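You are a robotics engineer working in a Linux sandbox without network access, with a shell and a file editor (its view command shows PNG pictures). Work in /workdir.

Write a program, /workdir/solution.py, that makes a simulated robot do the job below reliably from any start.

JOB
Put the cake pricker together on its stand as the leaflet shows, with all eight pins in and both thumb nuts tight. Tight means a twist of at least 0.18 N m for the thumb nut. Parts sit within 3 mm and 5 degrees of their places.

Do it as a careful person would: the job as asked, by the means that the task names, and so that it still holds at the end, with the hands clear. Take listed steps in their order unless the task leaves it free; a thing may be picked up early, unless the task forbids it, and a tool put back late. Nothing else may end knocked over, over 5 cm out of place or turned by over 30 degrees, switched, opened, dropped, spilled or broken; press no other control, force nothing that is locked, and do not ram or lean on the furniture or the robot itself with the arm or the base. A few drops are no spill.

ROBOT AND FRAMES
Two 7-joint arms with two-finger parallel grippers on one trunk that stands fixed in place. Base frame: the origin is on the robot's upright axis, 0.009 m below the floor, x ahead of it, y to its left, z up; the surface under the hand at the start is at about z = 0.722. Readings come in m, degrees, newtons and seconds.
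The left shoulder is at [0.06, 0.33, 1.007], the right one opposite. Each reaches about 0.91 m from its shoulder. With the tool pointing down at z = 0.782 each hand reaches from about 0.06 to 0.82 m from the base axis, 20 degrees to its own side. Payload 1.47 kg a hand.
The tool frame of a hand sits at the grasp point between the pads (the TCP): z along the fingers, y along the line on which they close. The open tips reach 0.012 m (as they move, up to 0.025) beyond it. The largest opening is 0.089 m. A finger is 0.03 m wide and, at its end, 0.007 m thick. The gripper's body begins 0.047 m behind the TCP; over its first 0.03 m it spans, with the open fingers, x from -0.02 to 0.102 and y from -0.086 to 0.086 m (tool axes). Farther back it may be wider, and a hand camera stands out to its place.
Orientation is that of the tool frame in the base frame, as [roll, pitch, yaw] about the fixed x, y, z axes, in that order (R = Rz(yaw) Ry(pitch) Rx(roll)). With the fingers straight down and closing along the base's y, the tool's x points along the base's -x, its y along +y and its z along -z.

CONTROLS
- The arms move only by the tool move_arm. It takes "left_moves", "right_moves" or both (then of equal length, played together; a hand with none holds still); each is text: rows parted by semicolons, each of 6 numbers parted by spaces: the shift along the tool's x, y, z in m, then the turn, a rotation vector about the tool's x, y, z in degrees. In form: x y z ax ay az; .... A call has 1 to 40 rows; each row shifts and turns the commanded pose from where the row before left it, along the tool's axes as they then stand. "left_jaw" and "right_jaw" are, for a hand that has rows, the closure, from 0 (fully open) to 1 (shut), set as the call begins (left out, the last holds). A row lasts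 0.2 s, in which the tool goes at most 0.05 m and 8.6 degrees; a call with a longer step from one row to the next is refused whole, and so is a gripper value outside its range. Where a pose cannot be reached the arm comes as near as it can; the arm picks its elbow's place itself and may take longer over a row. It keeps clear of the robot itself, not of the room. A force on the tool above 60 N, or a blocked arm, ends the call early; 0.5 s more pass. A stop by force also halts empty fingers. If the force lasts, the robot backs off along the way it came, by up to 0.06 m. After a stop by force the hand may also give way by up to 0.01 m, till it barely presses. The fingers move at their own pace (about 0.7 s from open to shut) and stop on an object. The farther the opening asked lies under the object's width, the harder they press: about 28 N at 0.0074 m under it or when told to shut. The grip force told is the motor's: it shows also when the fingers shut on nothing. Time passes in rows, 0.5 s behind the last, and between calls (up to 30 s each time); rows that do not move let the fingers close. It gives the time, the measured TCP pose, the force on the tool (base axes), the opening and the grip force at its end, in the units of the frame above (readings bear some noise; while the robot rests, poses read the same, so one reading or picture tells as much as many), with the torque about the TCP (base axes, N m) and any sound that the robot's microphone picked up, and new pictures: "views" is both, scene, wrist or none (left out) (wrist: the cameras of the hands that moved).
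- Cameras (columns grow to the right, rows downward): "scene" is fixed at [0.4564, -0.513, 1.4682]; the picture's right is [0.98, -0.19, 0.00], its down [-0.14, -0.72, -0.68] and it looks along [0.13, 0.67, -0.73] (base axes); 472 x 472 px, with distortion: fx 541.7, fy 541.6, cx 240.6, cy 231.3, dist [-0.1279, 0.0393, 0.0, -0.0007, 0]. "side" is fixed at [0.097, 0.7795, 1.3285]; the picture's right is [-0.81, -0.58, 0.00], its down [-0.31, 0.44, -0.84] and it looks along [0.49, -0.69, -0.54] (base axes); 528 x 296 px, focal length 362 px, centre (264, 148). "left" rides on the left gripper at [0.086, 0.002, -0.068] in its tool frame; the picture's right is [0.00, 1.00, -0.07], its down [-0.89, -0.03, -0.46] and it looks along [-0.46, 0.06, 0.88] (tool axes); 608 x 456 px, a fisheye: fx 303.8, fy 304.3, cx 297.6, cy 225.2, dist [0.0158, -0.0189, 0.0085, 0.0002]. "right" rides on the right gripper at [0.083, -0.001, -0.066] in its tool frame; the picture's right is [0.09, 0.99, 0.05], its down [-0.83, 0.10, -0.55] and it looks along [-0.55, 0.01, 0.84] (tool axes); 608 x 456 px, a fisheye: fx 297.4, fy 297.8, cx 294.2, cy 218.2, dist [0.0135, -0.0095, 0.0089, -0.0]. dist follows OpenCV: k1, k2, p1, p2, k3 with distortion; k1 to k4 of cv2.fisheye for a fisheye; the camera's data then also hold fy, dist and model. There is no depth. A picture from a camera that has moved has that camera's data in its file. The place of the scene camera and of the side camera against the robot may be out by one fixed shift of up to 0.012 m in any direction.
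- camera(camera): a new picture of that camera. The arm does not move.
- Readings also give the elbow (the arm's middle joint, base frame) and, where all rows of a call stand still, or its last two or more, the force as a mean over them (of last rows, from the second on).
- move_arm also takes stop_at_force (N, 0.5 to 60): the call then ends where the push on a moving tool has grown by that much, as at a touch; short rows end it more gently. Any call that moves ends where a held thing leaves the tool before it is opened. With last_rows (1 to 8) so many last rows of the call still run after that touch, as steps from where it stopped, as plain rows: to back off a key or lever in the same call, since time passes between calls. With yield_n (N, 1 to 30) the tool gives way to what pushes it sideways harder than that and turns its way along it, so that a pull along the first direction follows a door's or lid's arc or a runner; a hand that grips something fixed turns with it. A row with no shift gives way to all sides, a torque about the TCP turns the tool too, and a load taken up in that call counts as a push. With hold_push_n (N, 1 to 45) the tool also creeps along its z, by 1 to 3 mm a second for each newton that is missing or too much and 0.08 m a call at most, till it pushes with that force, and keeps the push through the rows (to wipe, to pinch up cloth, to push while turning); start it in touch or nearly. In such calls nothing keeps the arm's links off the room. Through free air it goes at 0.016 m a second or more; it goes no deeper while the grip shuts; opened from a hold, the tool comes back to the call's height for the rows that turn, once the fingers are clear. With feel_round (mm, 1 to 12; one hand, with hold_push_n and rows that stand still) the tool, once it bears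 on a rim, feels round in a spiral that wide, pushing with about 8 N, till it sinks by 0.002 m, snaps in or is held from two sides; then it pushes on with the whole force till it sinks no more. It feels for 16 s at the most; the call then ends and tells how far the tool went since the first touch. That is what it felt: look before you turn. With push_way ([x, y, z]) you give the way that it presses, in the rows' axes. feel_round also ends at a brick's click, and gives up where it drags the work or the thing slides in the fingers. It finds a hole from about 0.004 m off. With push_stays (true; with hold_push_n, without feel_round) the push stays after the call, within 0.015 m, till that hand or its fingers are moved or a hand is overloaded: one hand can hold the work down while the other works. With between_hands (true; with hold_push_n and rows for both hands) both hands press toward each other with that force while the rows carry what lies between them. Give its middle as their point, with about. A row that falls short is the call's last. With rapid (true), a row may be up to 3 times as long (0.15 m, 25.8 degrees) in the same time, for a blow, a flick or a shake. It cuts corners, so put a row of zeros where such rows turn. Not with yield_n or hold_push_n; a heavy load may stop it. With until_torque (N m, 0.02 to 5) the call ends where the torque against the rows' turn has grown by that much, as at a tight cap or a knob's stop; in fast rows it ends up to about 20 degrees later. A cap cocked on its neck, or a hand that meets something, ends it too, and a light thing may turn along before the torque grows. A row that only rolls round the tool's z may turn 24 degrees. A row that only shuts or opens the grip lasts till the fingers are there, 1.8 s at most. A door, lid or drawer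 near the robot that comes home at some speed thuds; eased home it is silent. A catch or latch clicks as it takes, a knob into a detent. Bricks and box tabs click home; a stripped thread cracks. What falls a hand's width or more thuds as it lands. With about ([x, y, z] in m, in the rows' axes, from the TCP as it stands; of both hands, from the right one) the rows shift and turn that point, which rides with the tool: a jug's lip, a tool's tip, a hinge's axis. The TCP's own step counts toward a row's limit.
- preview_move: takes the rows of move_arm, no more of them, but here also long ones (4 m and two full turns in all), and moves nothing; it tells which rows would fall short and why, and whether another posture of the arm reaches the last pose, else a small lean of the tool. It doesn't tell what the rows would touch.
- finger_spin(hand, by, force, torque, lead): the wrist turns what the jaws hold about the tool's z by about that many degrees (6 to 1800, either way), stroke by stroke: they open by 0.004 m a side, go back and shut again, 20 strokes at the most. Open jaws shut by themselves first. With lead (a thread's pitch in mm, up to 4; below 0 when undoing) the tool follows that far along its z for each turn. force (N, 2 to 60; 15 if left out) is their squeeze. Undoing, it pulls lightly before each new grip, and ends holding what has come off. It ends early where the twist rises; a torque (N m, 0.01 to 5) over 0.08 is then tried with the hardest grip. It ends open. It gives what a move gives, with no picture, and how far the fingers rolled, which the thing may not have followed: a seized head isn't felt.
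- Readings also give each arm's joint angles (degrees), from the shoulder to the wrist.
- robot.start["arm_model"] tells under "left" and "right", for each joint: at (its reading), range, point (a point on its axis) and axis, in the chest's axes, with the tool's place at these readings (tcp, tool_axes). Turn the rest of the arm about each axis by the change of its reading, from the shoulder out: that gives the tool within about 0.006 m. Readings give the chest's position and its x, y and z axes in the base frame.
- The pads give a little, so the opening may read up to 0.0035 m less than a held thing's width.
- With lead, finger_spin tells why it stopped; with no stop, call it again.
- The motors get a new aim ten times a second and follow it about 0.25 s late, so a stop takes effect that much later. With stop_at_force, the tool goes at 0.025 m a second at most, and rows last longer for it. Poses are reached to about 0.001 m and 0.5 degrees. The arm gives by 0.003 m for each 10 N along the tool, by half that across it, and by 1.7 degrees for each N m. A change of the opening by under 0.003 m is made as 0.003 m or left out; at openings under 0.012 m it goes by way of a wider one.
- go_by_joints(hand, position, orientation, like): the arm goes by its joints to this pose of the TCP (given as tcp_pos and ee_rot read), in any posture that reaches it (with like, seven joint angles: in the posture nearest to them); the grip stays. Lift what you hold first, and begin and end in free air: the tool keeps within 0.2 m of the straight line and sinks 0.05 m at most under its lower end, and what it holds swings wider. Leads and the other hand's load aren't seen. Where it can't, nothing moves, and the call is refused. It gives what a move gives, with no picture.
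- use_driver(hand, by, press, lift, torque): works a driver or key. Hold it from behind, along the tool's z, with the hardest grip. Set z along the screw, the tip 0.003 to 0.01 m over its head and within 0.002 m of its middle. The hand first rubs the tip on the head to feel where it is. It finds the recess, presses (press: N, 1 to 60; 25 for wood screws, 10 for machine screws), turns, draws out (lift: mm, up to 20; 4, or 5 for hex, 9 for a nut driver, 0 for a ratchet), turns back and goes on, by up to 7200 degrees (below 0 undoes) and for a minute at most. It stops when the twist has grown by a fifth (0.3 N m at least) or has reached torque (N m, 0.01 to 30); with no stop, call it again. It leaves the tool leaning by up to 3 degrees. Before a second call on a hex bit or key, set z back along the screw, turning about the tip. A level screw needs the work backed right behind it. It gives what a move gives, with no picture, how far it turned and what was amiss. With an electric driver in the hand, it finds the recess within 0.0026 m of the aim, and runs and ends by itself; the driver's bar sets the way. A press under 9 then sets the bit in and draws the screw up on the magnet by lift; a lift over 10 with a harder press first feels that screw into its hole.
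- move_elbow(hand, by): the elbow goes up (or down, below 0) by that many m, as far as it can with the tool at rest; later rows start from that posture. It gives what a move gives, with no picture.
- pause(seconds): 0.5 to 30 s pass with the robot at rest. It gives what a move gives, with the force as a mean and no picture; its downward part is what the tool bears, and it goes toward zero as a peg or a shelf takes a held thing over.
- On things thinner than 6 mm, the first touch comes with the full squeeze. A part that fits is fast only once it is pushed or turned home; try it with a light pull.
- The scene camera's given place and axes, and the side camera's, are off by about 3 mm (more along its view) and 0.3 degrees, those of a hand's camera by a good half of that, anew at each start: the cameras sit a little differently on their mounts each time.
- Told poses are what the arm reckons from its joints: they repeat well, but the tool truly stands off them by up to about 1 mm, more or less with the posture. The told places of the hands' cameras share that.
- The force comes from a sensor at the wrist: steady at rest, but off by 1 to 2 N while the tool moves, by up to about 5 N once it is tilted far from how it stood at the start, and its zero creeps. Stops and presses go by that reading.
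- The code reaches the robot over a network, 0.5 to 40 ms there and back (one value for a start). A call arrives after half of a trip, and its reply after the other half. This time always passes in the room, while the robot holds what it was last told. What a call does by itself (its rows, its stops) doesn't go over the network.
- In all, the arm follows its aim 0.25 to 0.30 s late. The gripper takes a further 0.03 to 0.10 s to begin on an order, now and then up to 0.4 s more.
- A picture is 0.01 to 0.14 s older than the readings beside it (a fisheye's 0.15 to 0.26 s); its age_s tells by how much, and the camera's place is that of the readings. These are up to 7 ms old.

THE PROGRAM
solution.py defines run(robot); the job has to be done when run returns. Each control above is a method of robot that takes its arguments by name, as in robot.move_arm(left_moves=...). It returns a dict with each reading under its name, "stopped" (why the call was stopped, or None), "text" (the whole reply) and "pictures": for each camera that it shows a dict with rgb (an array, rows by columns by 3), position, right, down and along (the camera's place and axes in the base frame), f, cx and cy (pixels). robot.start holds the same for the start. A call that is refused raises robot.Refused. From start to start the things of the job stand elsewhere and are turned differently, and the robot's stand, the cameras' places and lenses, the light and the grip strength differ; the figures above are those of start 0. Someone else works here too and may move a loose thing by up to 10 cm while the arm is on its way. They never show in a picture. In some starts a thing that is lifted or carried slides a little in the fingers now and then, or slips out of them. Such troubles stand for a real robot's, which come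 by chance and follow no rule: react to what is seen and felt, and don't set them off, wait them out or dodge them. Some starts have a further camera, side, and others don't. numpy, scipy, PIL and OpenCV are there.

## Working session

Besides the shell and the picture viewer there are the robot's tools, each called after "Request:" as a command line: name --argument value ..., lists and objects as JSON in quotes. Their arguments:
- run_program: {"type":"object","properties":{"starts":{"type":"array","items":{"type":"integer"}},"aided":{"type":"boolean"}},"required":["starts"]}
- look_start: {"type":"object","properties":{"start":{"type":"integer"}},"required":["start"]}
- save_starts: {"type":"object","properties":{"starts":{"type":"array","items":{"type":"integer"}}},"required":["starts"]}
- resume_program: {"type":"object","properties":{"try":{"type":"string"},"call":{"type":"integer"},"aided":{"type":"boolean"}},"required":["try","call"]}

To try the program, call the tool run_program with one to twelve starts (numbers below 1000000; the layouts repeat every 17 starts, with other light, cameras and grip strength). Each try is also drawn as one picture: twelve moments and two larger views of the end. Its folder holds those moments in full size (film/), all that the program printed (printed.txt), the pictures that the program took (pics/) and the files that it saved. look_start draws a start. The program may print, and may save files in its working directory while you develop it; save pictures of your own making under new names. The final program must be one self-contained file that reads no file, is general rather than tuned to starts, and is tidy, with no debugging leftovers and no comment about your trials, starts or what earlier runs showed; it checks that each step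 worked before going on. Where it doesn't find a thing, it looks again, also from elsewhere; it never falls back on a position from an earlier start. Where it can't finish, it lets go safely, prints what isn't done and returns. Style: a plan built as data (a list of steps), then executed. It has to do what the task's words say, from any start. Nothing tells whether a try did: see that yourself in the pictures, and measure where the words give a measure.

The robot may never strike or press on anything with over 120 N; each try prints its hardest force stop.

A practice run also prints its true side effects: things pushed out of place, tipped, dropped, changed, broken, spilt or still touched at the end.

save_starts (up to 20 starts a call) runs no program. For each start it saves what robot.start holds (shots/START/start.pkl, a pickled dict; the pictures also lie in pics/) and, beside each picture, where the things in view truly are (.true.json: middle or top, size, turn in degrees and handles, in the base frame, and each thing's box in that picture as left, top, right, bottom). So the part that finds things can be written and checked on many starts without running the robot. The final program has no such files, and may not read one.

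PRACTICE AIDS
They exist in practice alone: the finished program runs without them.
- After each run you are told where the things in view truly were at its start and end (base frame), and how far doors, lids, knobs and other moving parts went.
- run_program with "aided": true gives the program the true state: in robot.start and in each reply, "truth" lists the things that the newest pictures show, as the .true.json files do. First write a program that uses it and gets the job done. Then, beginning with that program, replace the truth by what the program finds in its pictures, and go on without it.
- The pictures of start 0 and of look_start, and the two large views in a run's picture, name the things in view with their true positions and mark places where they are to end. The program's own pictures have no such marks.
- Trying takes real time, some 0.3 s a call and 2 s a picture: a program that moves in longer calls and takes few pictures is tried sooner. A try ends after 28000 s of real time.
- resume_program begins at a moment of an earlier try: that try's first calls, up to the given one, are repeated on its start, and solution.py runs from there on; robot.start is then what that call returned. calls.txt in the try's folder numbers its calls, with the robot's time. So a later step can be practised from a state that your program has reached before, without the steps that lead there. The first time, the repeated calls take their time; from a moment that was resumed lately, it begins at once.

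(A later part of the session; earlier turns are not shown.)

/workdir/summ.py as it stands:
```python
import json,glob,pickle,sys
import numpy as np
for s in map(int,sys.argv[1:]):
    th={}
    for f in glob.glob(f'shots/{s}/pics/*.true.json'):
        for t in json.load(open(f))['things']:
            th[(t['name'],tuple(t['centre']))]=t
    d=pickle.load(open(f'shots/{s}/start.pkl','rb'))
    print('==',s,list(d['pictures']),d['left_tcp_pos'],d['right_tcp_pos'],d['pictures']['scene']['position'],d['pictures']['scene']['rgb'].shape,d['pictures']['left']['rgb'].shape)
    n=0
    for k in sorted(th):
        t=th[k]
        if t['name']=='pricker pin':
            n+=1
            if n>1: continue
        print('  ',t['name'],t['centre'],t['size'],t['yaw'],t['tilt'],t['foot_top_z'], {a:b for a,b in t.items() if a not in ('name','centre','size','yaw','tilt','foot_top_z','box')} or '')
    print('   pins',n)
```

View /workdir/pics/m0.png

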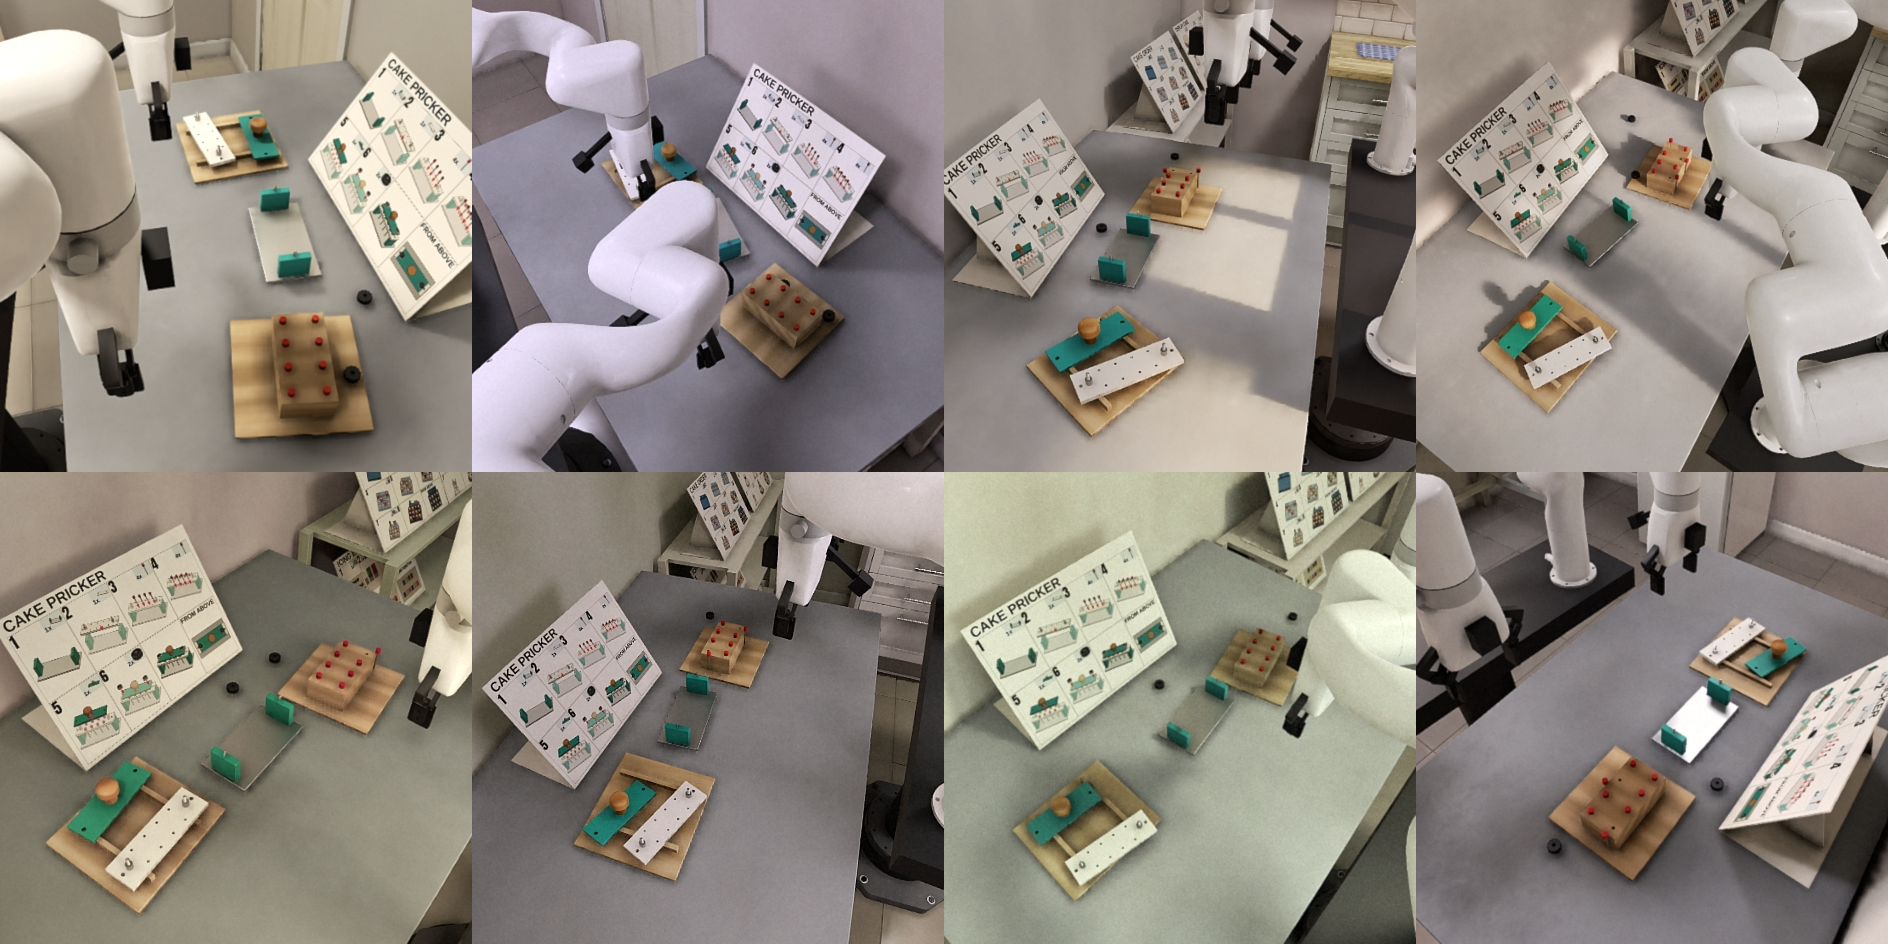

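View /workdir/pics/m1.png

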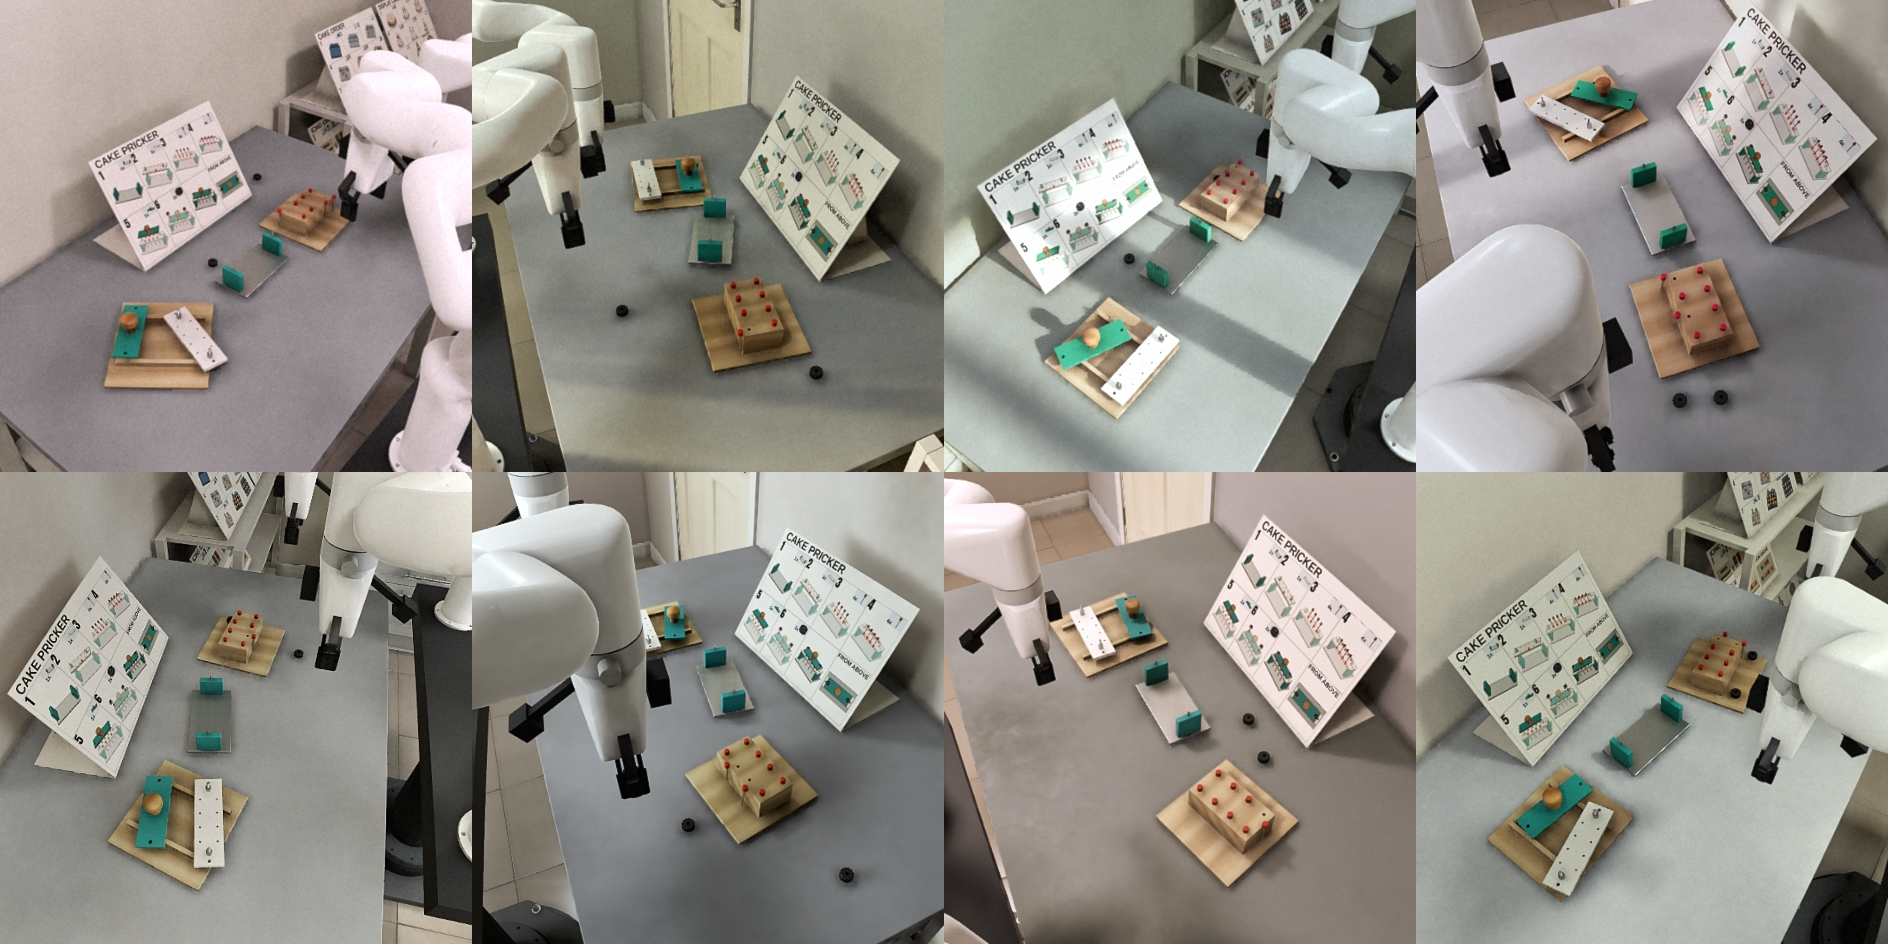

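```bash
cd /workdir; mkdir -p dev; cat > dev/base.py <<'E'
import numpy as np, cv2, pickle, json
from scipy.spatial.transform import Rotation as Rot

def down(yaw=0.0, pitch=0.0):
    """fingers down; yaw about base z; pitch>0 leans the fingers forward"""
    R0=np.diag([-1.0,1.0,-1.0])
    return Rot.from_euler('z',yaw,degrees=True).as_matrix()@Rot.from_euler('y',-pitch,degrees=True).as_matrix()@R0

class Bot:
    def __init__(s,robot):
        s.r=robot; s.last=robot.start; s.n=0
    def pose(s,h):
        return np.array(s.last[h+'_tcp_pos'],float),Rot.from_euler('xyz',s.last[h+'_ee_rot'],degrees=True).as_matrix()
    def rows(s,h,way,step=0.04,turn=8.0):
        p,R=s.pose(h); out=[]
        for q,S in way:
            q=np.array(q,float); S=R if S is None else S
            rv=Rot.from_matrix(R.T@S).as_rotvec()
            n=max(1,int(np.ceil(max(np.linalg.norm(q-p)/step,np.degrees(np.linalg.norm(rv))/turn))))
            d=(q-p)/n; dR=Rot.from_rotvec(rv/n).as_matrix()
            for i in range(n):
                out.append(list(R.T@d)+list(np.degrees(rv/n))); R=R@dR
            p=q
        return out
    def send(s,h,rows,jaw=None,**k):
        a={h+'_moves':'; '.join(' '.join('%.6f'%v for v in r) for r in rows)}
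        if jaw is not None: a[h+'_jaw']=float(jaw)
        s.last=s.r.move_arm(**a,**k); return s.last
    def go(s,h,*way,jaw=None,step=0.04,still=0,**k):
        rows=s.rows(h,way,step)+[[0]*6]*still
        for i in range(0,len(rows),40):
            r=s.send(h,rows[i:i+40],jaw,**k)
            if r['stopped']: print('stopped',r['stopped']); break
        e=s.pose(h)[0]-np.array(way[-1][0])
        print('go',h,np.round(way[-1][0],4),'err',np.round(e*1000,1),r[h+'_ee_rot'],r[h+'_joint angles'],'F',r[h+'_contact_force'],'w',r[h+'_width'],'t',r['t'])
        return r
    def pic(s,c,name):
        r=s.r.camera(camera=c); s.last=r
        p=r['pictures'][c]
        pickle.dump({'pic':p,'truth':r.get('truth'),'read':{k:v for k,v in r.items() if k not in('pictures','truth')}},open(name+'.pkl','wb'))
        return p
def things(r,name): return [t for t in r['truth'] if t['name']==name]
E
cat > dev/e1.py <<'E'
def run(robot):
    b=Bot(robot); T=robot.start
    print(T['truth'])
    if isinstance(T['truth'],dict): T={'truth':T['truth']['things']}
    st=things(T,'pricker stand')[0]; z0=st['foot_top_z'][0]
    c=np.array(st['centre'])
    pl=np.array(things(T,'pin plate')[0]['centre']); cv=np.array(things(T,'pricker cover')[0]['centre'])
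    pins=np.array([t['centre'] for t in things(T,'pricker pin')])
    for i,dy in enumerate([-0.10,0.0,0.10,0.2]):
        for j,dz in enumerate([0.2,0.3]):
            r=b.go('left',([c[0]+0.06+0.05*j,c[1]+dy,z0+dz],down(0,35)))
            b.pic('left',f'leaf{i}{j}')
    print(r['text'])
    b.go('left',([c[0],c[1],z0+0.2],down()));b.pic('left','stand0')
    b.go('left',([c[0]+0.03,c[1],z0+0.12],down()));b.pic('left','stand1')
    b.go('left',([pl[0]+0.03,pl[1],z0+0.12],down()));b.pic('left','plate0')
    b.go('left',([pl[0]+0.03,pl[1],z0+0.09],down()));b.pic('left','plate1')
    b.go('left',([cv[0]+0.03,cv[1],z0+0.11],down()));b.pic('left','cover')
    m=pins.mean(0)
    b.go('right',([m[0]+0.03,m[1],z0+0.18],down()));b.pic('right','pins0')
    b.go('right',([m[0]+0.03,m[1],z0+0.11],down()));b.pic('right','pins1')
    b.go('right',([m[0]+0.03,m[1],z0+0.11],down()),jaw=0.88,still=4);b.pic('right','pins2')
    n=np.array(things(T,'thumb nut')[0]['centre'])
    b.go('right',([n[0],n[1],z0+0.11],down()),([n[0],n[1],z0+0.05],down()),jaw=0.4);b.pic('right','nut')
    b.go('right',([n[0],n[1],z0+0.2],down()))
E
cat dev/base.py dev/e1.py > solution.py
```

```text
(no output)
```

Request:
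run_program --starts '[0]' --aided true

```text
start 0: the program crashed; ended at 2 s after 2 calls; force stops 0; side effects: none; picture: runs/002_start0/film.png
truly, at the start (base frame, m): pricker stand middle [0.663, 0.136, 0.756], turned -92.0 degrees; pin plate middle [0.57, 0.444, 0.759], turned -79.0 degrees; pricker pin middle [0.657, -0.078, 0.759], turned -112.0 degrees; pricker pin middle [0.651, -0.117, 0.759], turned -154.0 degrees; pricker pin middle [0.646, -0.156, 0.759], turned 66.0 degrees; pricker pin middle [0.64, -0.196, 0.759], turned -154.0 degrees; pricker pin middle [0.608, -0.071, 0.759], turned -34.0 degrees; pricker pin middle [0.603, -0.11, 0.759], turned -162.0 degrees; pricker pin middle [0.597, -0.149, 0.759], turned 38.0 degrees; pricker pin middle [0.591, -0.189, 0.759], turned -157.0 degrees; pricker cover middle [0.679, 0.432, 0.765], turned 92.0 degrees; thumb nut middle [0.766, -0.02, 0.729], turned 30.0 degrees; thumb nut middle [0.697, -0.158, 0.737], turned 77.0 degrees; plate board middle [0.616, 0.437, 0.733], turned -86.0 degrees; pin board middle [0.619, -0.133, 0.75], turned -98.0 degrees
truly, at the end (base frame, m): pricker stand middle [0.663, 0.136, 0.756], turned -92.0 degrees; pin plate middle [0.57, 0.444, 0.759], turned -79.0 degrees; pricker pin middle [0.657, -0.078, 0.759], turned -112.0 degrees; pricker pin middle [0.651, -0.117, 0.759], turned -154.0 degrees; pricker pin middle [0.646, -0.156, 0.759], turned 66.0 degrees; pricker pin middle [0.64, -0.196, 0.759], turned -154.0 degrees; pricker pin middle [0.608, -0.071, 0.759], turned -34.0 degrees; pricker pin middle [0.603, -0.11, 0.759], turned -162.0 degrees; pricker pin middle [0.597, -0.149, 0.759], turned 38.0 degrees; pricker pin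 middle [0.591, -0.189, 0.759], turned -157.0 degrees; pricker cover middle [0.679, 0.432, 0.765], turned 92.0 degrees; thumb nut middle [0.766, -0.02, 0.729], turned 30.0 degrees; thumb nut middle [0.697, -0.158, 0.737], turned 77.0 degrees; pricker leaflet middle [0.893, 0.149, 0.842], turned -84.0 degrees; pin board middle [0.619, -0.133, 0.75], turned -98.0 degrees
 {'name': 'pricker pin', 'centre': [0.646, -0.156, 0.759], 'size': [0.011, 0.011, 0.055], 'yaw': 66.0, 'tilt': 0, 'foot_top_z': [0.732, 0.786]}, {'name': 'pricker pin', 'centre': [0.64, -0.196, 0.759], 'size': [0.011, 0.011, 0.055], 'yaw': -154.0, 'tilt': 0, 'foot_top_z': [0.732, 0.786]}, {'name': 'pricker pin', 'centre': [0.608, -0.071, 0.759], 'size': [0.011, 0.011, 0.055], 'yaw': -34.0, 'tilt': 0, 'foot_top_z': [0.732, 0.786]}, {'name': 'pricker pin', 'centre': [0.603, -0.11, 0.759], 'size': [0.011, 0.011, 0.055], 'yaw': -162.0, 'tilt': 0, 'foot_top_z': [0.732, 0.786]}, {'name': 'pricker pin', 'centre': [0.597, -0.149, 0.759], 'size': [0.011, 0.011, 0.055], 'yaw': 38.0, 'tilt': 0, 'foot_top_z': [0.732, 0.786]}, {'name': 'pricker pin', 'centre': [0.591, -0.189, 0.759], 'size': [0.011, 0.011, 0.055], 'yaw': -157.0, 'tilt': 0, 'foot_top_z': [0.732, 0.786]}, {'name': 'pricker cover', 'centre': [0.679, 0.432, 0.765], 'size': [0.154, 0.055, 0.044], 'yaw': 92.0, 'tilt': 0, 'foot_top_z': [0.743, 0.787]}, {'name': 'thumb nut', 'centre': [0.766, -0.02, 0.729], 'size': [0.026, 0.026, 0.014], 'yaw': 30.0, 'tilt': 0, 'foot_top_z': [0.722, 0.736]}, {'name': 'thumb nut', 'centre': [0.697, -0.158, 0.737], 'size': [0.026, 0.026, 0.014], 'yaw': 77.0, 'tilt': 0, 'foot_top_z': [0.73, 0.744]}, {'name': 'plate board', 'centre': [0.616, 0.437, 0.733], 'size': [0.215, 0.203, 0.021], 'yaw': -86.0, 'tilt': 0, 'foot_top_z': [0.722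, 0.743]}, {'name': 'pin board', 'centre': [0.619, -0.133, 0.75], 'size': [0.198, 0.198, 0.055], 'yaw': -98.0, 'tilt': 0, 'foot_top_z': [0.722, 0.777]}]
go left [0.723 0.036 0.922] err [-0.5  0.2  0.6] [-179.9, 34.7, -179.8] [58.3, 41.2, -39.9, 90.2, 16.1, 25.9, -159.4] F [0.3, 0.0, -0.3] w 0.0888 t 2.2
Traceback (most recent call last):
  File "solution.py", line 53, in run
    r=b.go('left',([c[0]+0.06+0.05*j,c[1]+dy,z0+dz],down(0,35)))
  File "solution.py", line 30, in go
    rows=s.rows(h,way,step)+[[0]*6]*still
         ~~~~~~^^^^^^^^^^^^
  File "solution.py", line 15, in rows
    p,R=s.pose(h); out=[]
        ~~~~~~^^^
  File "solution.py", line 13, in pose
    return np.array(s.last[h+'_tcp_pos'],float),Rot.from_euler('xyz',s.last[h+'_ee_rot'],degrees=True).as_matrix()
                    ~~~~~~^^^^^^^^^^^^^^
KeyError: 'left_tcp_pos'
```

```bash
cd /workdir; sed -i 's/r=s.r.camera(camera=c); s.last=r/r=s.r.camera(camera=c)/' dev/base.py; sed -i "s/    print(T\['truth'\])//" dev/e1.py; cat dev/base.py dev/e1.py > solution.py; ls runs/*
```

```text
calls.txt
film
film.png
leaf00.pkl
pics
printed.txt
solution.py
```

Request:
run_program --starts '[0]' --aided true

```text
start 0: the program ran to its end; ended at 32 s after 35 calls; force stops 0; side effects: none; picture: runs/003_start0/film.png
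truly, at the start (base frame, m): pricker stand middle [0.663, 0.136, 0.756], turned -92.0 degrees; pin plate middle [0.57, 0.444, 0.759], turned -79.0 degrees; pricker pin middle [0.657, -0.078, 0.759], turned -112.0 degrees; pricker pin middle [0.651, -0.117, 0.759], turned -154.0 degrees; pricker pin middle [0.646, -0.156, 0.759], turned 66.0 degrees; pricker pin middle [0.64, -0.196, 0.759], turned -154.0 degrees; pricker pin middle [0.608, -0.071, 0.759], turned -34.0 degrees; pricker pin middle [0.603, -0.11, 0.759], turned -162.0 degrees; pricker pin middle [0.597, -0.149, 0.759], turned 38.0 degrees; pricker pin middle [0.591, -0.189, 0.759], turned -157.0 degrees; pricker cover middle [0.679, 0.432, 0.765], turned 92.0 degrees; thumb nut middle [0.766, -0.02, 0.729], turned 30.0 degrees; thumb nut middle [0.697, -0.158, 0.737], turned 77.0 degrees; plate board middle [0.616, 0.437, 0.733], turned -86.0 degrees; pin board middle [0.619, -0.133, 0.75], turned -98.0 degrees
truly, at the end (base frame, m): pricker stand middle [0.663, 0.136, 0.756], turned -92.0 degrees; pin plate middle [0.57, 0.444, 0.759], turned -79.0 degrees; pricker pin middle [0.657, -0.078, 0.759], turned -112.0 degrees; pricker pin middle [0.651, -0.117, 0.759], turned -154.0 degrees; pricker pin middle [0.646, -0.156, 0.759], turned 66.0 degrees; pricker pin middle [0.64, -0.196, 0.759], turned -154.0 degrees; pricker pin middle [0.608, -0.071, 0.759], turned -34.0 degrees; pricker pin middle [0.603, -0.11, 0.759], turned -162.0 degrees; pricker pin middle [0.597, -0.149, 0.759], turned 38.0 degrees; pricker pin middle [0.591, -0.189, 0.759], turned -157.0 degrees; pricker cover middle [0.679, 0.432, 0.765], turned 92.0 degrees; thumb nut middle [0.766, -0.02, 0.729], turned 30.0 degrees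; thumb nut middle [0.697, -0.158, 0.737], turned 77.0 degrees; plate board middle [0.616, 0.437, 0.733], turned -86.0 degrees; pin board middle [0.619, -0.133, 0.75], turned -98.0 degrees; pricker leaflet middle [0.893, 0.149, 0.842], turned -84.0 degrees
.0888 t 12.9
go left [0.773 0.336 1.022] err [-1.5  0.5 -1.4] [-179.8, 35.0, -179.8] [-18.9, 25.0, 21.8, 91.3, -15.5, 30.8, -170.8] F [0.6, 0.2, -0.8] w 0.0888 t 14.8
t: 14.8
left_tcp_pos: [0.7715, 0.3365, 1.0206]
left_ee_rot: [-179.8, 35.0, -179.8]
left_contact_force: [0.6, 0.2, -0.8]
left_wrist_torque: [-0.03, -0.02, -0.02]
left_width: 0.0888
left_gripper_force: 0.1
left_joint angles: [-18.9, 25.0, 21.8, 91.3, -15.5, 30.8, -170.8]
left_elbow: [0.2249, 0.3662, 1.2519]
right_tcp_pos: [0.4015, -0.2307, 1.0474]
right_ee_rot: [-180.0, 0.0, -180.0]
right_contact_force: [-0.3, 0.3, 0.1]
right_wrist_torque: [-0.05, -0.04, -0.01]
right_width: 0.0888
right_gripper_force: 0.0
right_joint angles: [64.2, -32.1, -37.2, 126.4, -19.0, 80.6, -145.3]
right_elbow: [0.0361, -0.452, 1.278]
left joints allow a turn about the tool's z of: [20.0, -360.0]
chest position: [-0.0001, 0.0001, 1.0069]
chest axes: [[1.0, 0.0, 0.0], [0.0, 1.0, 0.0], [0.0, 0.0, 1.0]]
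go left [0.663 0.136 0.922] err [ 0.5  1.6 -0.4] [179.5, 0.2, -180.0] [1.0, 36.9, 24.4, 75.9, -15.8, 70.5, -153.6] F [0.2, 0.4, 0.3] w 0.0888 t 16.8
go left [0.693 0.136 0.842] err [-0.3 -0.4  0.6] [-179.9, 0.0, 179.9] [2.5, 47.5, 22.6, 71.3, -18.2, 64.6, -153.9] F [0.3, 0.2, 0.1] w 0.0888 t 18.8
go left [0.6   0.444 0.842] err [ 0.8 -2.1 -1.4] [-179.9, 0.0, 179.9] [-48.6, 30.9, 42.0, 106.0, -25.5, 52.9, -174.9] F [0.1, 0.0, 0.0] w 0.0888 t 22.0
go left [0.6   0.444 0.812] err [-0.3  1.9  0.6] [-179.9, 0.0, 179.9] [-47.7, 33.6, 40.1, 106.9, -27.8, 49.6, -173.9] F [-0.1, 0.1, 0.3] w 0.0888 t 23.6
go left [0.709 0.432 0.832] err [-0.5 -0.3 -0.4] [180.0, -0.3, -179.7] [-31.7, 50.8, 35.7, 72.7, -29.8, 65.9, -173.7] F [-0.2, -0.1, 0.0] w 0.0888 t 24.8
go right [ 0.6541 -0.1332  0.902 ] err [0.6 0.4 0.1] [-179.9, -0.1, -180.0] [44.5, 39.5, -37.3, 79.7, 24.3, 69.0, -175.1] F [0.1, 0.0, 0.5] w 0.0888 t 27.0
go right [ 0.6541 -0.1332  0.832 ] err [-0.4  0.7  0.1] [-180.0, 0.1, -180.0] [41.5, 42.4, -31.1, 85.1, 23.9, 59.2, -175.3] F [-0.1, 0.1, 0.7] w 0.0888 t 27.9
go right [ 0.6541 -0.1332  0.832 ] err [ 0.1 -1.  -0.4] [-180.0, 0.0, -180.0] [41.3, 42.5, -31.0, 84.9, 23.9, 59.3, -175.4] F [0.0, 0.0, -0.1] w 0.0108 t 29.5
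go right [ 0.766 -0.02   0.772] err [-38.6 -38.5  60.3] [-180.0, 0.0, -180.0] [26.3, 75.0, -23.2, 21.4, 22.4, 85.2, -161.9] F [0.3, 0.6, -0.2] w 0.0532 t 30.9
go right [ 0.766 -0.02   0.922] err [-38.6 -38.2 -88.7] [-180.0, 0.0, -180.0] [26.4, 74.8, -23.2, 21.6, 22.4, 85.2, -162.0] F [-0.1, 0.2, 0.2] w 0.0532 t 31.7
```

```bash
cd /workdir; cat runs/003_start0/calls.txt | cut -c1-250 | tail -8; ls runs/003_start0/pics | head -50
cat > dev/mont.py <<'E'
import sys,pickle,cv2,numpy as np
out=sys.argv[1]; cols=int(sys.argv[2]); sc=float(sys.argv[3]); ims=[]
for f in sys.argv[4:]:
    im=cv2.cvtColor(pickle.load(open(f,'rb'))['pic']['rgb'],cv2.COLOR_RGB2BGR) if f.endswith('pkl') else cv2.imread(f)
    if 'leaf' in f: im=im[::-1,::-1]
    im=cv2.resize(im,None,fx=sc,fy=sc,interpolation=cv2.INTER_CUBIC if sc>1 else cv2.INTER_AREA)
    cv2.putText(im,'/'.join(x.replace('start','s') for x in f.split('/') if x not in('runs','pics'))[:-4],(3,12),0,0.42,(0,255,255),1)
    ims.append(im)
h=max(i.shape[0] for i in ims); w=max(i.shape[1] for i in ims)
M=np.zeros((h*((len(ims)+cols-1)//cols),w*cols,3),np.uint8)
for k,i in enumerate(ims): M[k//cols*h:k//cols*h+i.shape[0],k%cols*w:k%cols*w+i.shape[1]]=i
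cv2.imwrite(out,M)
E
R=runs/003_start0; python3 dev/mont.py pics/a.png 2 1.5 $R/leaf{01,21,00,20}.pkl;  python3 dev/mont.py pics/b.png 2 1.5 $R/{stand1,plate1,cover,pins2}.pkl
```

```text
28 27.0 s camera
29 27.9 s move_arm
30 27.9 s camera
31 29.5 s move_arm
32 29.5 s camera
33 30.9 s move_arm
34 30.9 s camera
35 31.7 s move_arm
000_left.json
000_left.png
000_right.json
000_right.png
000_scene.json
000_scene.png
000_side.json
000_side.png
002_left.json
002_left.png
004_left.json
004_left.png
007_left.json
007_left.png
009_left.json
009_left.png
011_left.json
011_left.png
013_left.json
013_left.png
016_left.json
016_left.png
018_left.json
018_left.png
020_left.json
020_left.png
023_left.json
023_left.png
025_left.json
025_left.png
027_left.json
027_left.png
030_left.json
030_left.png
032_right.json
032_right.png
034_right.json
034_right.png
036_right.json
036_right.png
039_right.json
039_right.png
```

View /workdir/pics/a.png

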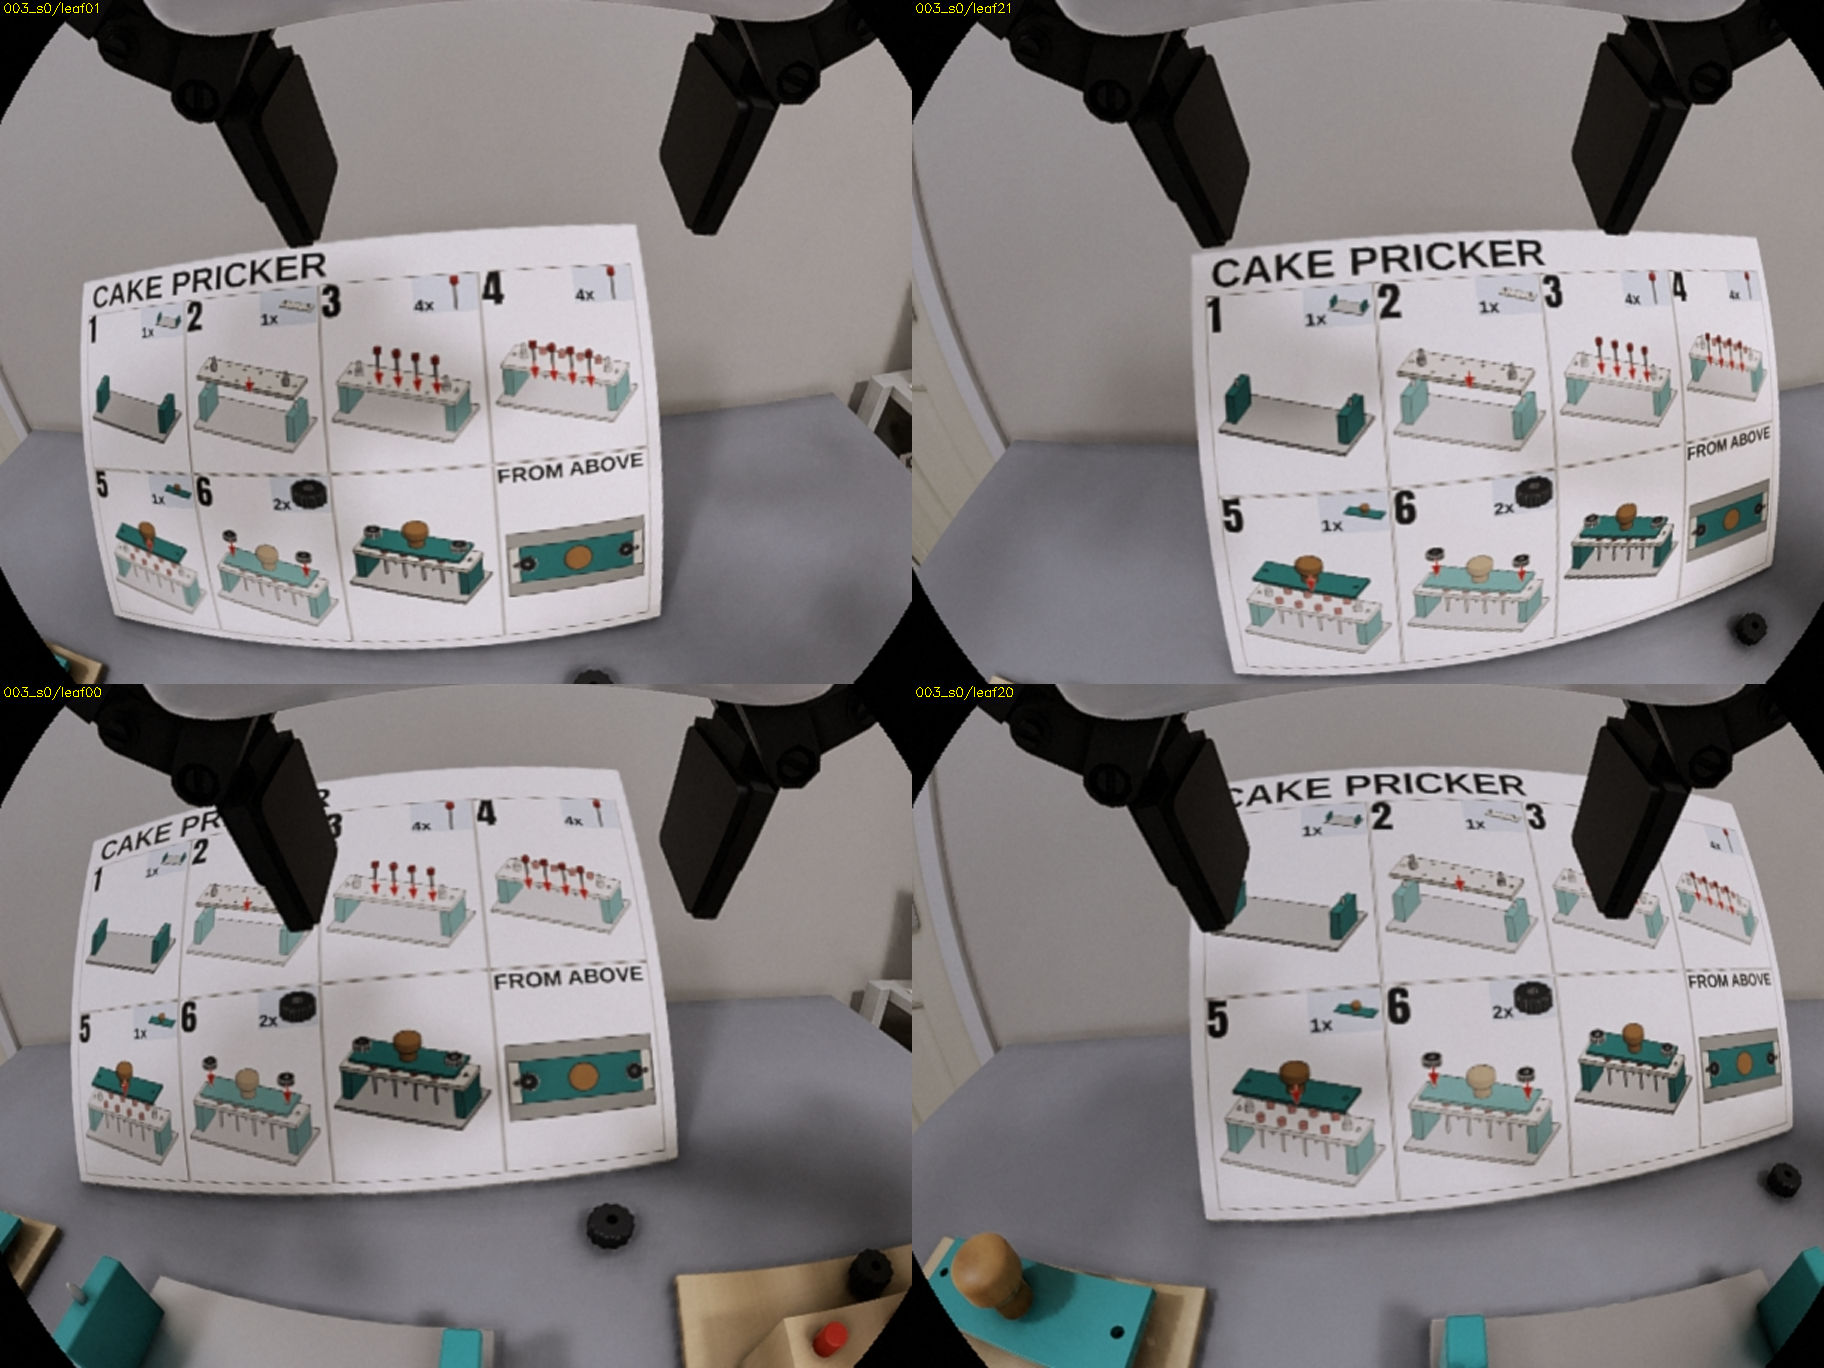

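View /workdir/pics/b.png

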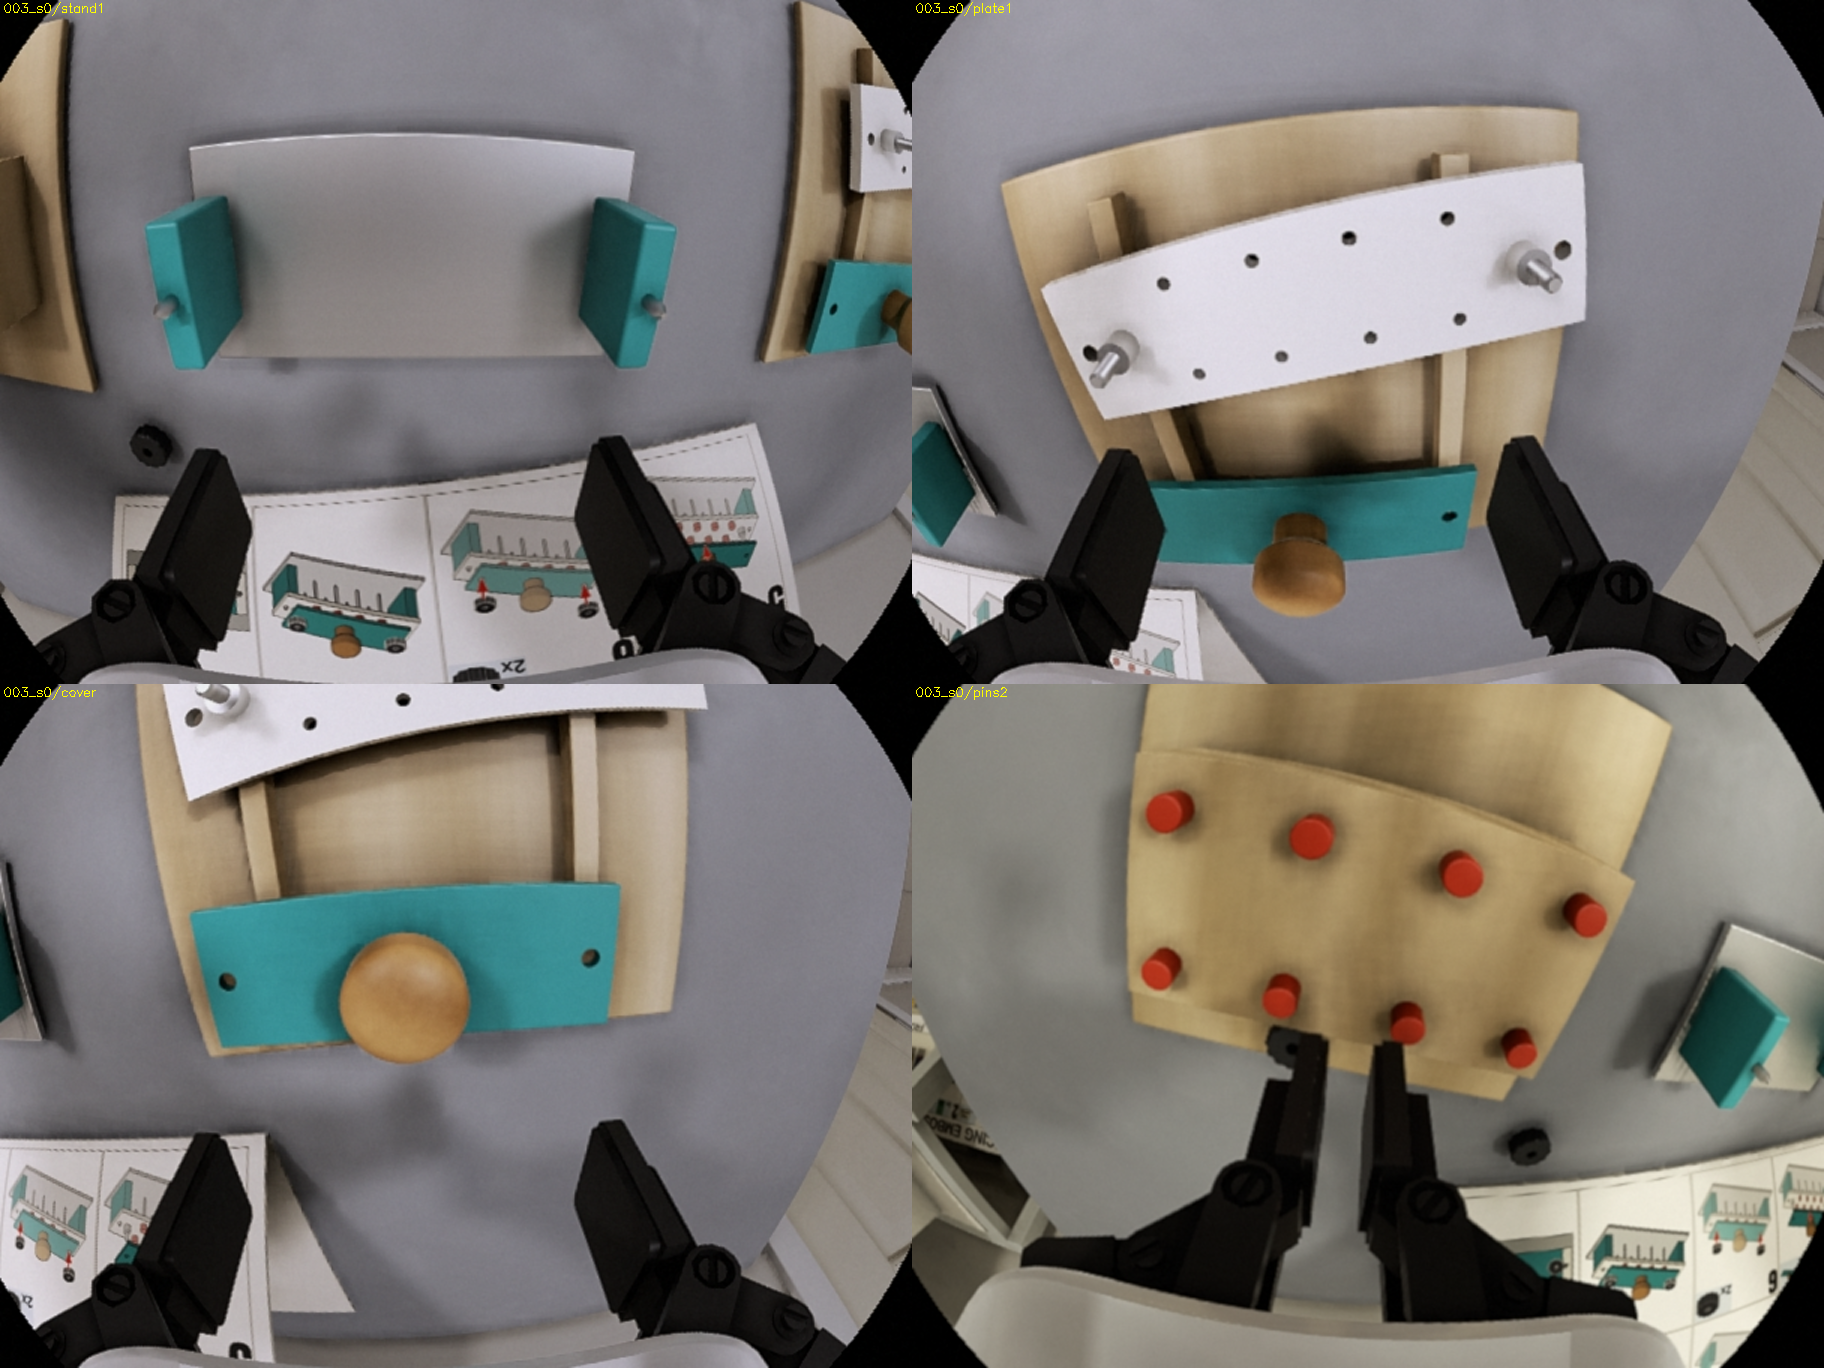

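Request:
save_starts --starts '[17,34,22,28,39,1005]'

```text
shots/17: start.pkl, pics/000_scene.true.json, pics/000_right.true.json, pics/000_left.true.json, pics/000_side.true.json
shots/34: start.pkl, pics/000_scene.true.json, pics/000_right.true.json, pics/000_left.true.json, pics/000_side.true.json
shots/22: start.pkl, pics/000_scene.true.json, pics/000_right.true.json, pics/000_left.true.json, pics/000_side.true.json
shots/28: start.pkl, pics/000_scene.true.json, pics/000_right.true.json, pics/000_left.true.json, pics/000_side.true.json
shots/39: start.pkl, pics/000_scene.true.json, pics/000_right.true.json, pics/000_left.true.json, pics/000_side.true.json
shots/1005: start.pkl, pics/000_scene.true.json, pics/000_right.true.json, pics/000_left.true.json, pics/000_side.true.json
```

```bash
cd /workdir; python3 summ.py 17 34 22 39 | cut -c1-130; python3 - <<'E'
import json,glob
for s in range(17):
    th={}
    for f in glob.glob(f'shots/{s}/pics/*.true.json'):
        for t in json.load(open(f))['things']:
            if t['name']=='pricker pin': th[tuple(t['centre'])]=t
    print(s,[(t['tilt'],int(t['foot_top_z'][1]*1000)%100) for t in th.values()])
E
```

```text
== 17 ['scene', 'right', 'left', 'side'] [0.4406, 0.1403, 1.0419] [0.5509, -0.2793, 0.9751] [0.2887 0.6859 1.5158] (472, 472, 3) (
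   pin board [0.619, -0.133, 0.75] [0.198, 0.198, 0.055] -98.0 0 [0.722, 0.777] 
   pin plate [0.57, 0.444, 0.759] [0.182, 0.055, 0.031] -79.0 0 [0.743, 0.775] 
   pricker cover [0.679, 0.432, 0.765] [0.154, 0.055, 0.044] 92.0 0 [0.743, 0.787] 
   pricker pin [0.591, -0.189, 0.759] [0.011, 0.011, 0.055] -157.0 0 [0.732, 0.786] 
   pricker stand [0.663, 0.136, 0.756] [0.186, 0.099, 0.067] -92.0 0 [0.722, 0.789] 
   thumb nut [0.697, -0.158, 0.737] [0.026, 0.026, 0.014] 77.0 0 [0.73, 0.744] 
   thumb nut [0.766, -0.02, 0.729] [0.026, 0.026, 0.014] 30.0 0 [0.722, 0.736] 
   pins 8
== 34 ['scene', 'right', 'left', 'side'] [0.4466, 0.1204, 1.0419] [0.4919, -0.2787, 1.0046] [0.0736 0.6843 1.3635] (472, 472, 3) (
   pin board [0.619, -0.133, 0.75] [0.198, 0.198, 0.055] -98.0 0 [0.722, 0.777] 
   pin plate [0.57, 0.444, 0.759] [0.182, 0.055, 0.031] -79.0 0 [0.743, 0.775] 
   pricker cover [0.679, 0.432, 0.765] [0.154, 0.055, 0.044] 92.0 0 [0.743, 0.787] 
   pricker pin [0.591, -0.189, 0.759] [0.011, 0.011, 0.055] -157.0 0 [0.732, 0.786] 
   pricker stand [0.663, 0.136, 0.756] [0.186, 0.099, 0.067] -92.0 0 [0.722, 0.789] 
   thumb nut [0.697, -0.158, 0.737] [0.026, 0.026, 0.014] 77.0 0 [0.73, 0.744] 
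   thumb nut [0.766, -0.02, 0.729] [0.026, 0.026, 0.014] 30.0 0 [0.722, 0.736] 
   pins 8
== 22 ['scene', 'right', 'left', 'side'] [0.4611, 0.2703, 0.9815] [0.461, -0.0403, 1.0145] [0.3251 0.8082 1.5102] (472, 472, 3) (4
   pin board [0.649, 0.069, 0.727] [0.186, 0.186, 0.058] -86.0 0 [0.698, 0.757] 
   pin plate [0.564, 0.557, 0.735] [0.171, 0.052, 0.033] 76.0 0 [0.719, 0.752] 
   plate board [0.613, 0.545, 0.708] [0.22, 0.201, 0.02] -85.0 0 [0.698, 0.719] 
   pricker cover [0.654, 0.572, 0.739] [0.145, 0.052, 0.047] 77.0 7 [0.706, 0.771] 
   pricker pin [0.618, 0.014, 0.737] [0.01, 0.01, 0.058] -67.0 1 [0.708, 0.767] 
   pricker stand [0.646, 0.298, 0.734] [0.175, 0.093, 0.071] -81.0 0 [0.698, 0.77] 
   thumb nut [0.756, -0.07, 0.706] [0.024, 0.024, 0.015] 41.0 0 [0.698, 0.713] 
   thumb nut [0.882, 0.136, 0.706] [0.024, 0.024, 0.015] 11.0 0 [0.698, 0.713] 
   pins 8
== 39 ['scene', 'right', 'left', 'side'] [0.441, 0.3011, 1.0044] [0.5783, -0.1554, 0.9715] [ 0.7534 -0.4995  1.2965] (472, 472, 3)
   pin board [0.649, 0.069, 0.727] [0.186, 0.186, 0.058] -86.0 0 [0.698, 0.757] 
   pin plate [0.565, 0.557, 0.735] [0.171, 0.052, 0.033] 76.0 0 [0.719, 0.752] 
   plate board [0.613, 0.545, 0.708] [0.22, 0.201, 0.02] -85.0 0 [0.698, 0.719] 
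   pricker cover [0.654, 0.572, 0.739] [0.145, 0.052, 0.047] 77.0 7 [0.706, 0.771] 
   pricker pin [0.618, 0.013, 0.737] [0.01, 0.01, 0.058] -67.0 1 [0.708, 0.767] 
   pricker stand [0.646, 0.298, 0.734] [0.175, 0.093, 0.071] -81.0 0 [0.698, 0.77] 
   thumb nut [0.756, -0.07, 0.706] [0.024, 0.024, 0.015] 41.0 0 [0.698, 0.713] 
   thumb nut [0.882, 0.136, 0.706] [0.024, 0.024, 0.015] 11.0 0 [0.698, 0.713] 
   pins 8
0 [(0, 86), (0, 86), (0, 86), (0, 86), (0, 86), (0, 86), (0, 86), (0, 86)]
1 [(0, 64), (0, 64), (0, 64), (0, 64), (0, 64), (0, 64), (0, 64), (0, 64)]
2 [(0, 49), (0, 49), (0, 49), (1, 49), (0, 49), (0, 49), (0, 49), (0, 49)]
3 [(0, 62), (0, 62), (0, 62), (1, 62), (2, 62), (0, 62), (3, 62), (0, 62)]
4 [(0, 59), (0, 59), (0, 59), (0, 59), (0, 59), (0, 59), (0, 59), (1, 59)]
5 [(1, 67), (0, 67), (0, 67), (0, 67), (0, 67), (0, 67), (0, 67), (1, 67)]
6 [(0, 43), (0, 43), (0, 43), (0, 43), (0, 43), (0, 43), (0, 43), (0, 43)]
7 [(0, 75), (0, 75), (0, 75), (3, 75), (0, 75), (2, 75), (0, 75), (0, 75)]
8 [(1, 22), (0, 21), (0, 21), (0, 21), (0, 21), (0, 21), (1, 22), (0, 20)]
9 [(0, 59), (0, 59), (0, 59), (0, 59), (0, 59), (0, 59), (0, 59), (3, 59)]
10 [(0, 75), (0, 75), (0, 75), (1, 75), (0, 75), (0, 75), (0, 75), (0, 75)]
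11 [(0, 70), (0, 70), (0, 70), (0, 70), (3, 68), (0, 70), (6, 68), (0, 70)]
12 [(0, 68), (0, 68), (0, 68), (0, 68), (0, 68), (1, 68), (0, 68), (0, 68)]
13 [(0, 67), (0, 67), (0, 67), (0, 67), (0, 67), (2, 67), (6, 65), (0, 67)]
14 [(0, 84), (0, 84), (0, 84), (0, 84), (0, 84), (0, 84), (0, 84), (0, 84)]
15 [(0, 82), (0, 82), (0, 82), (0, 82), (0, 82), (0, 82), (0, 82), (0, 82)]
16 [(0, 44), (0, 44), (0, 44), (0, 44), (0, 44), (0, 44), (0, 44), (4, 42)]
```

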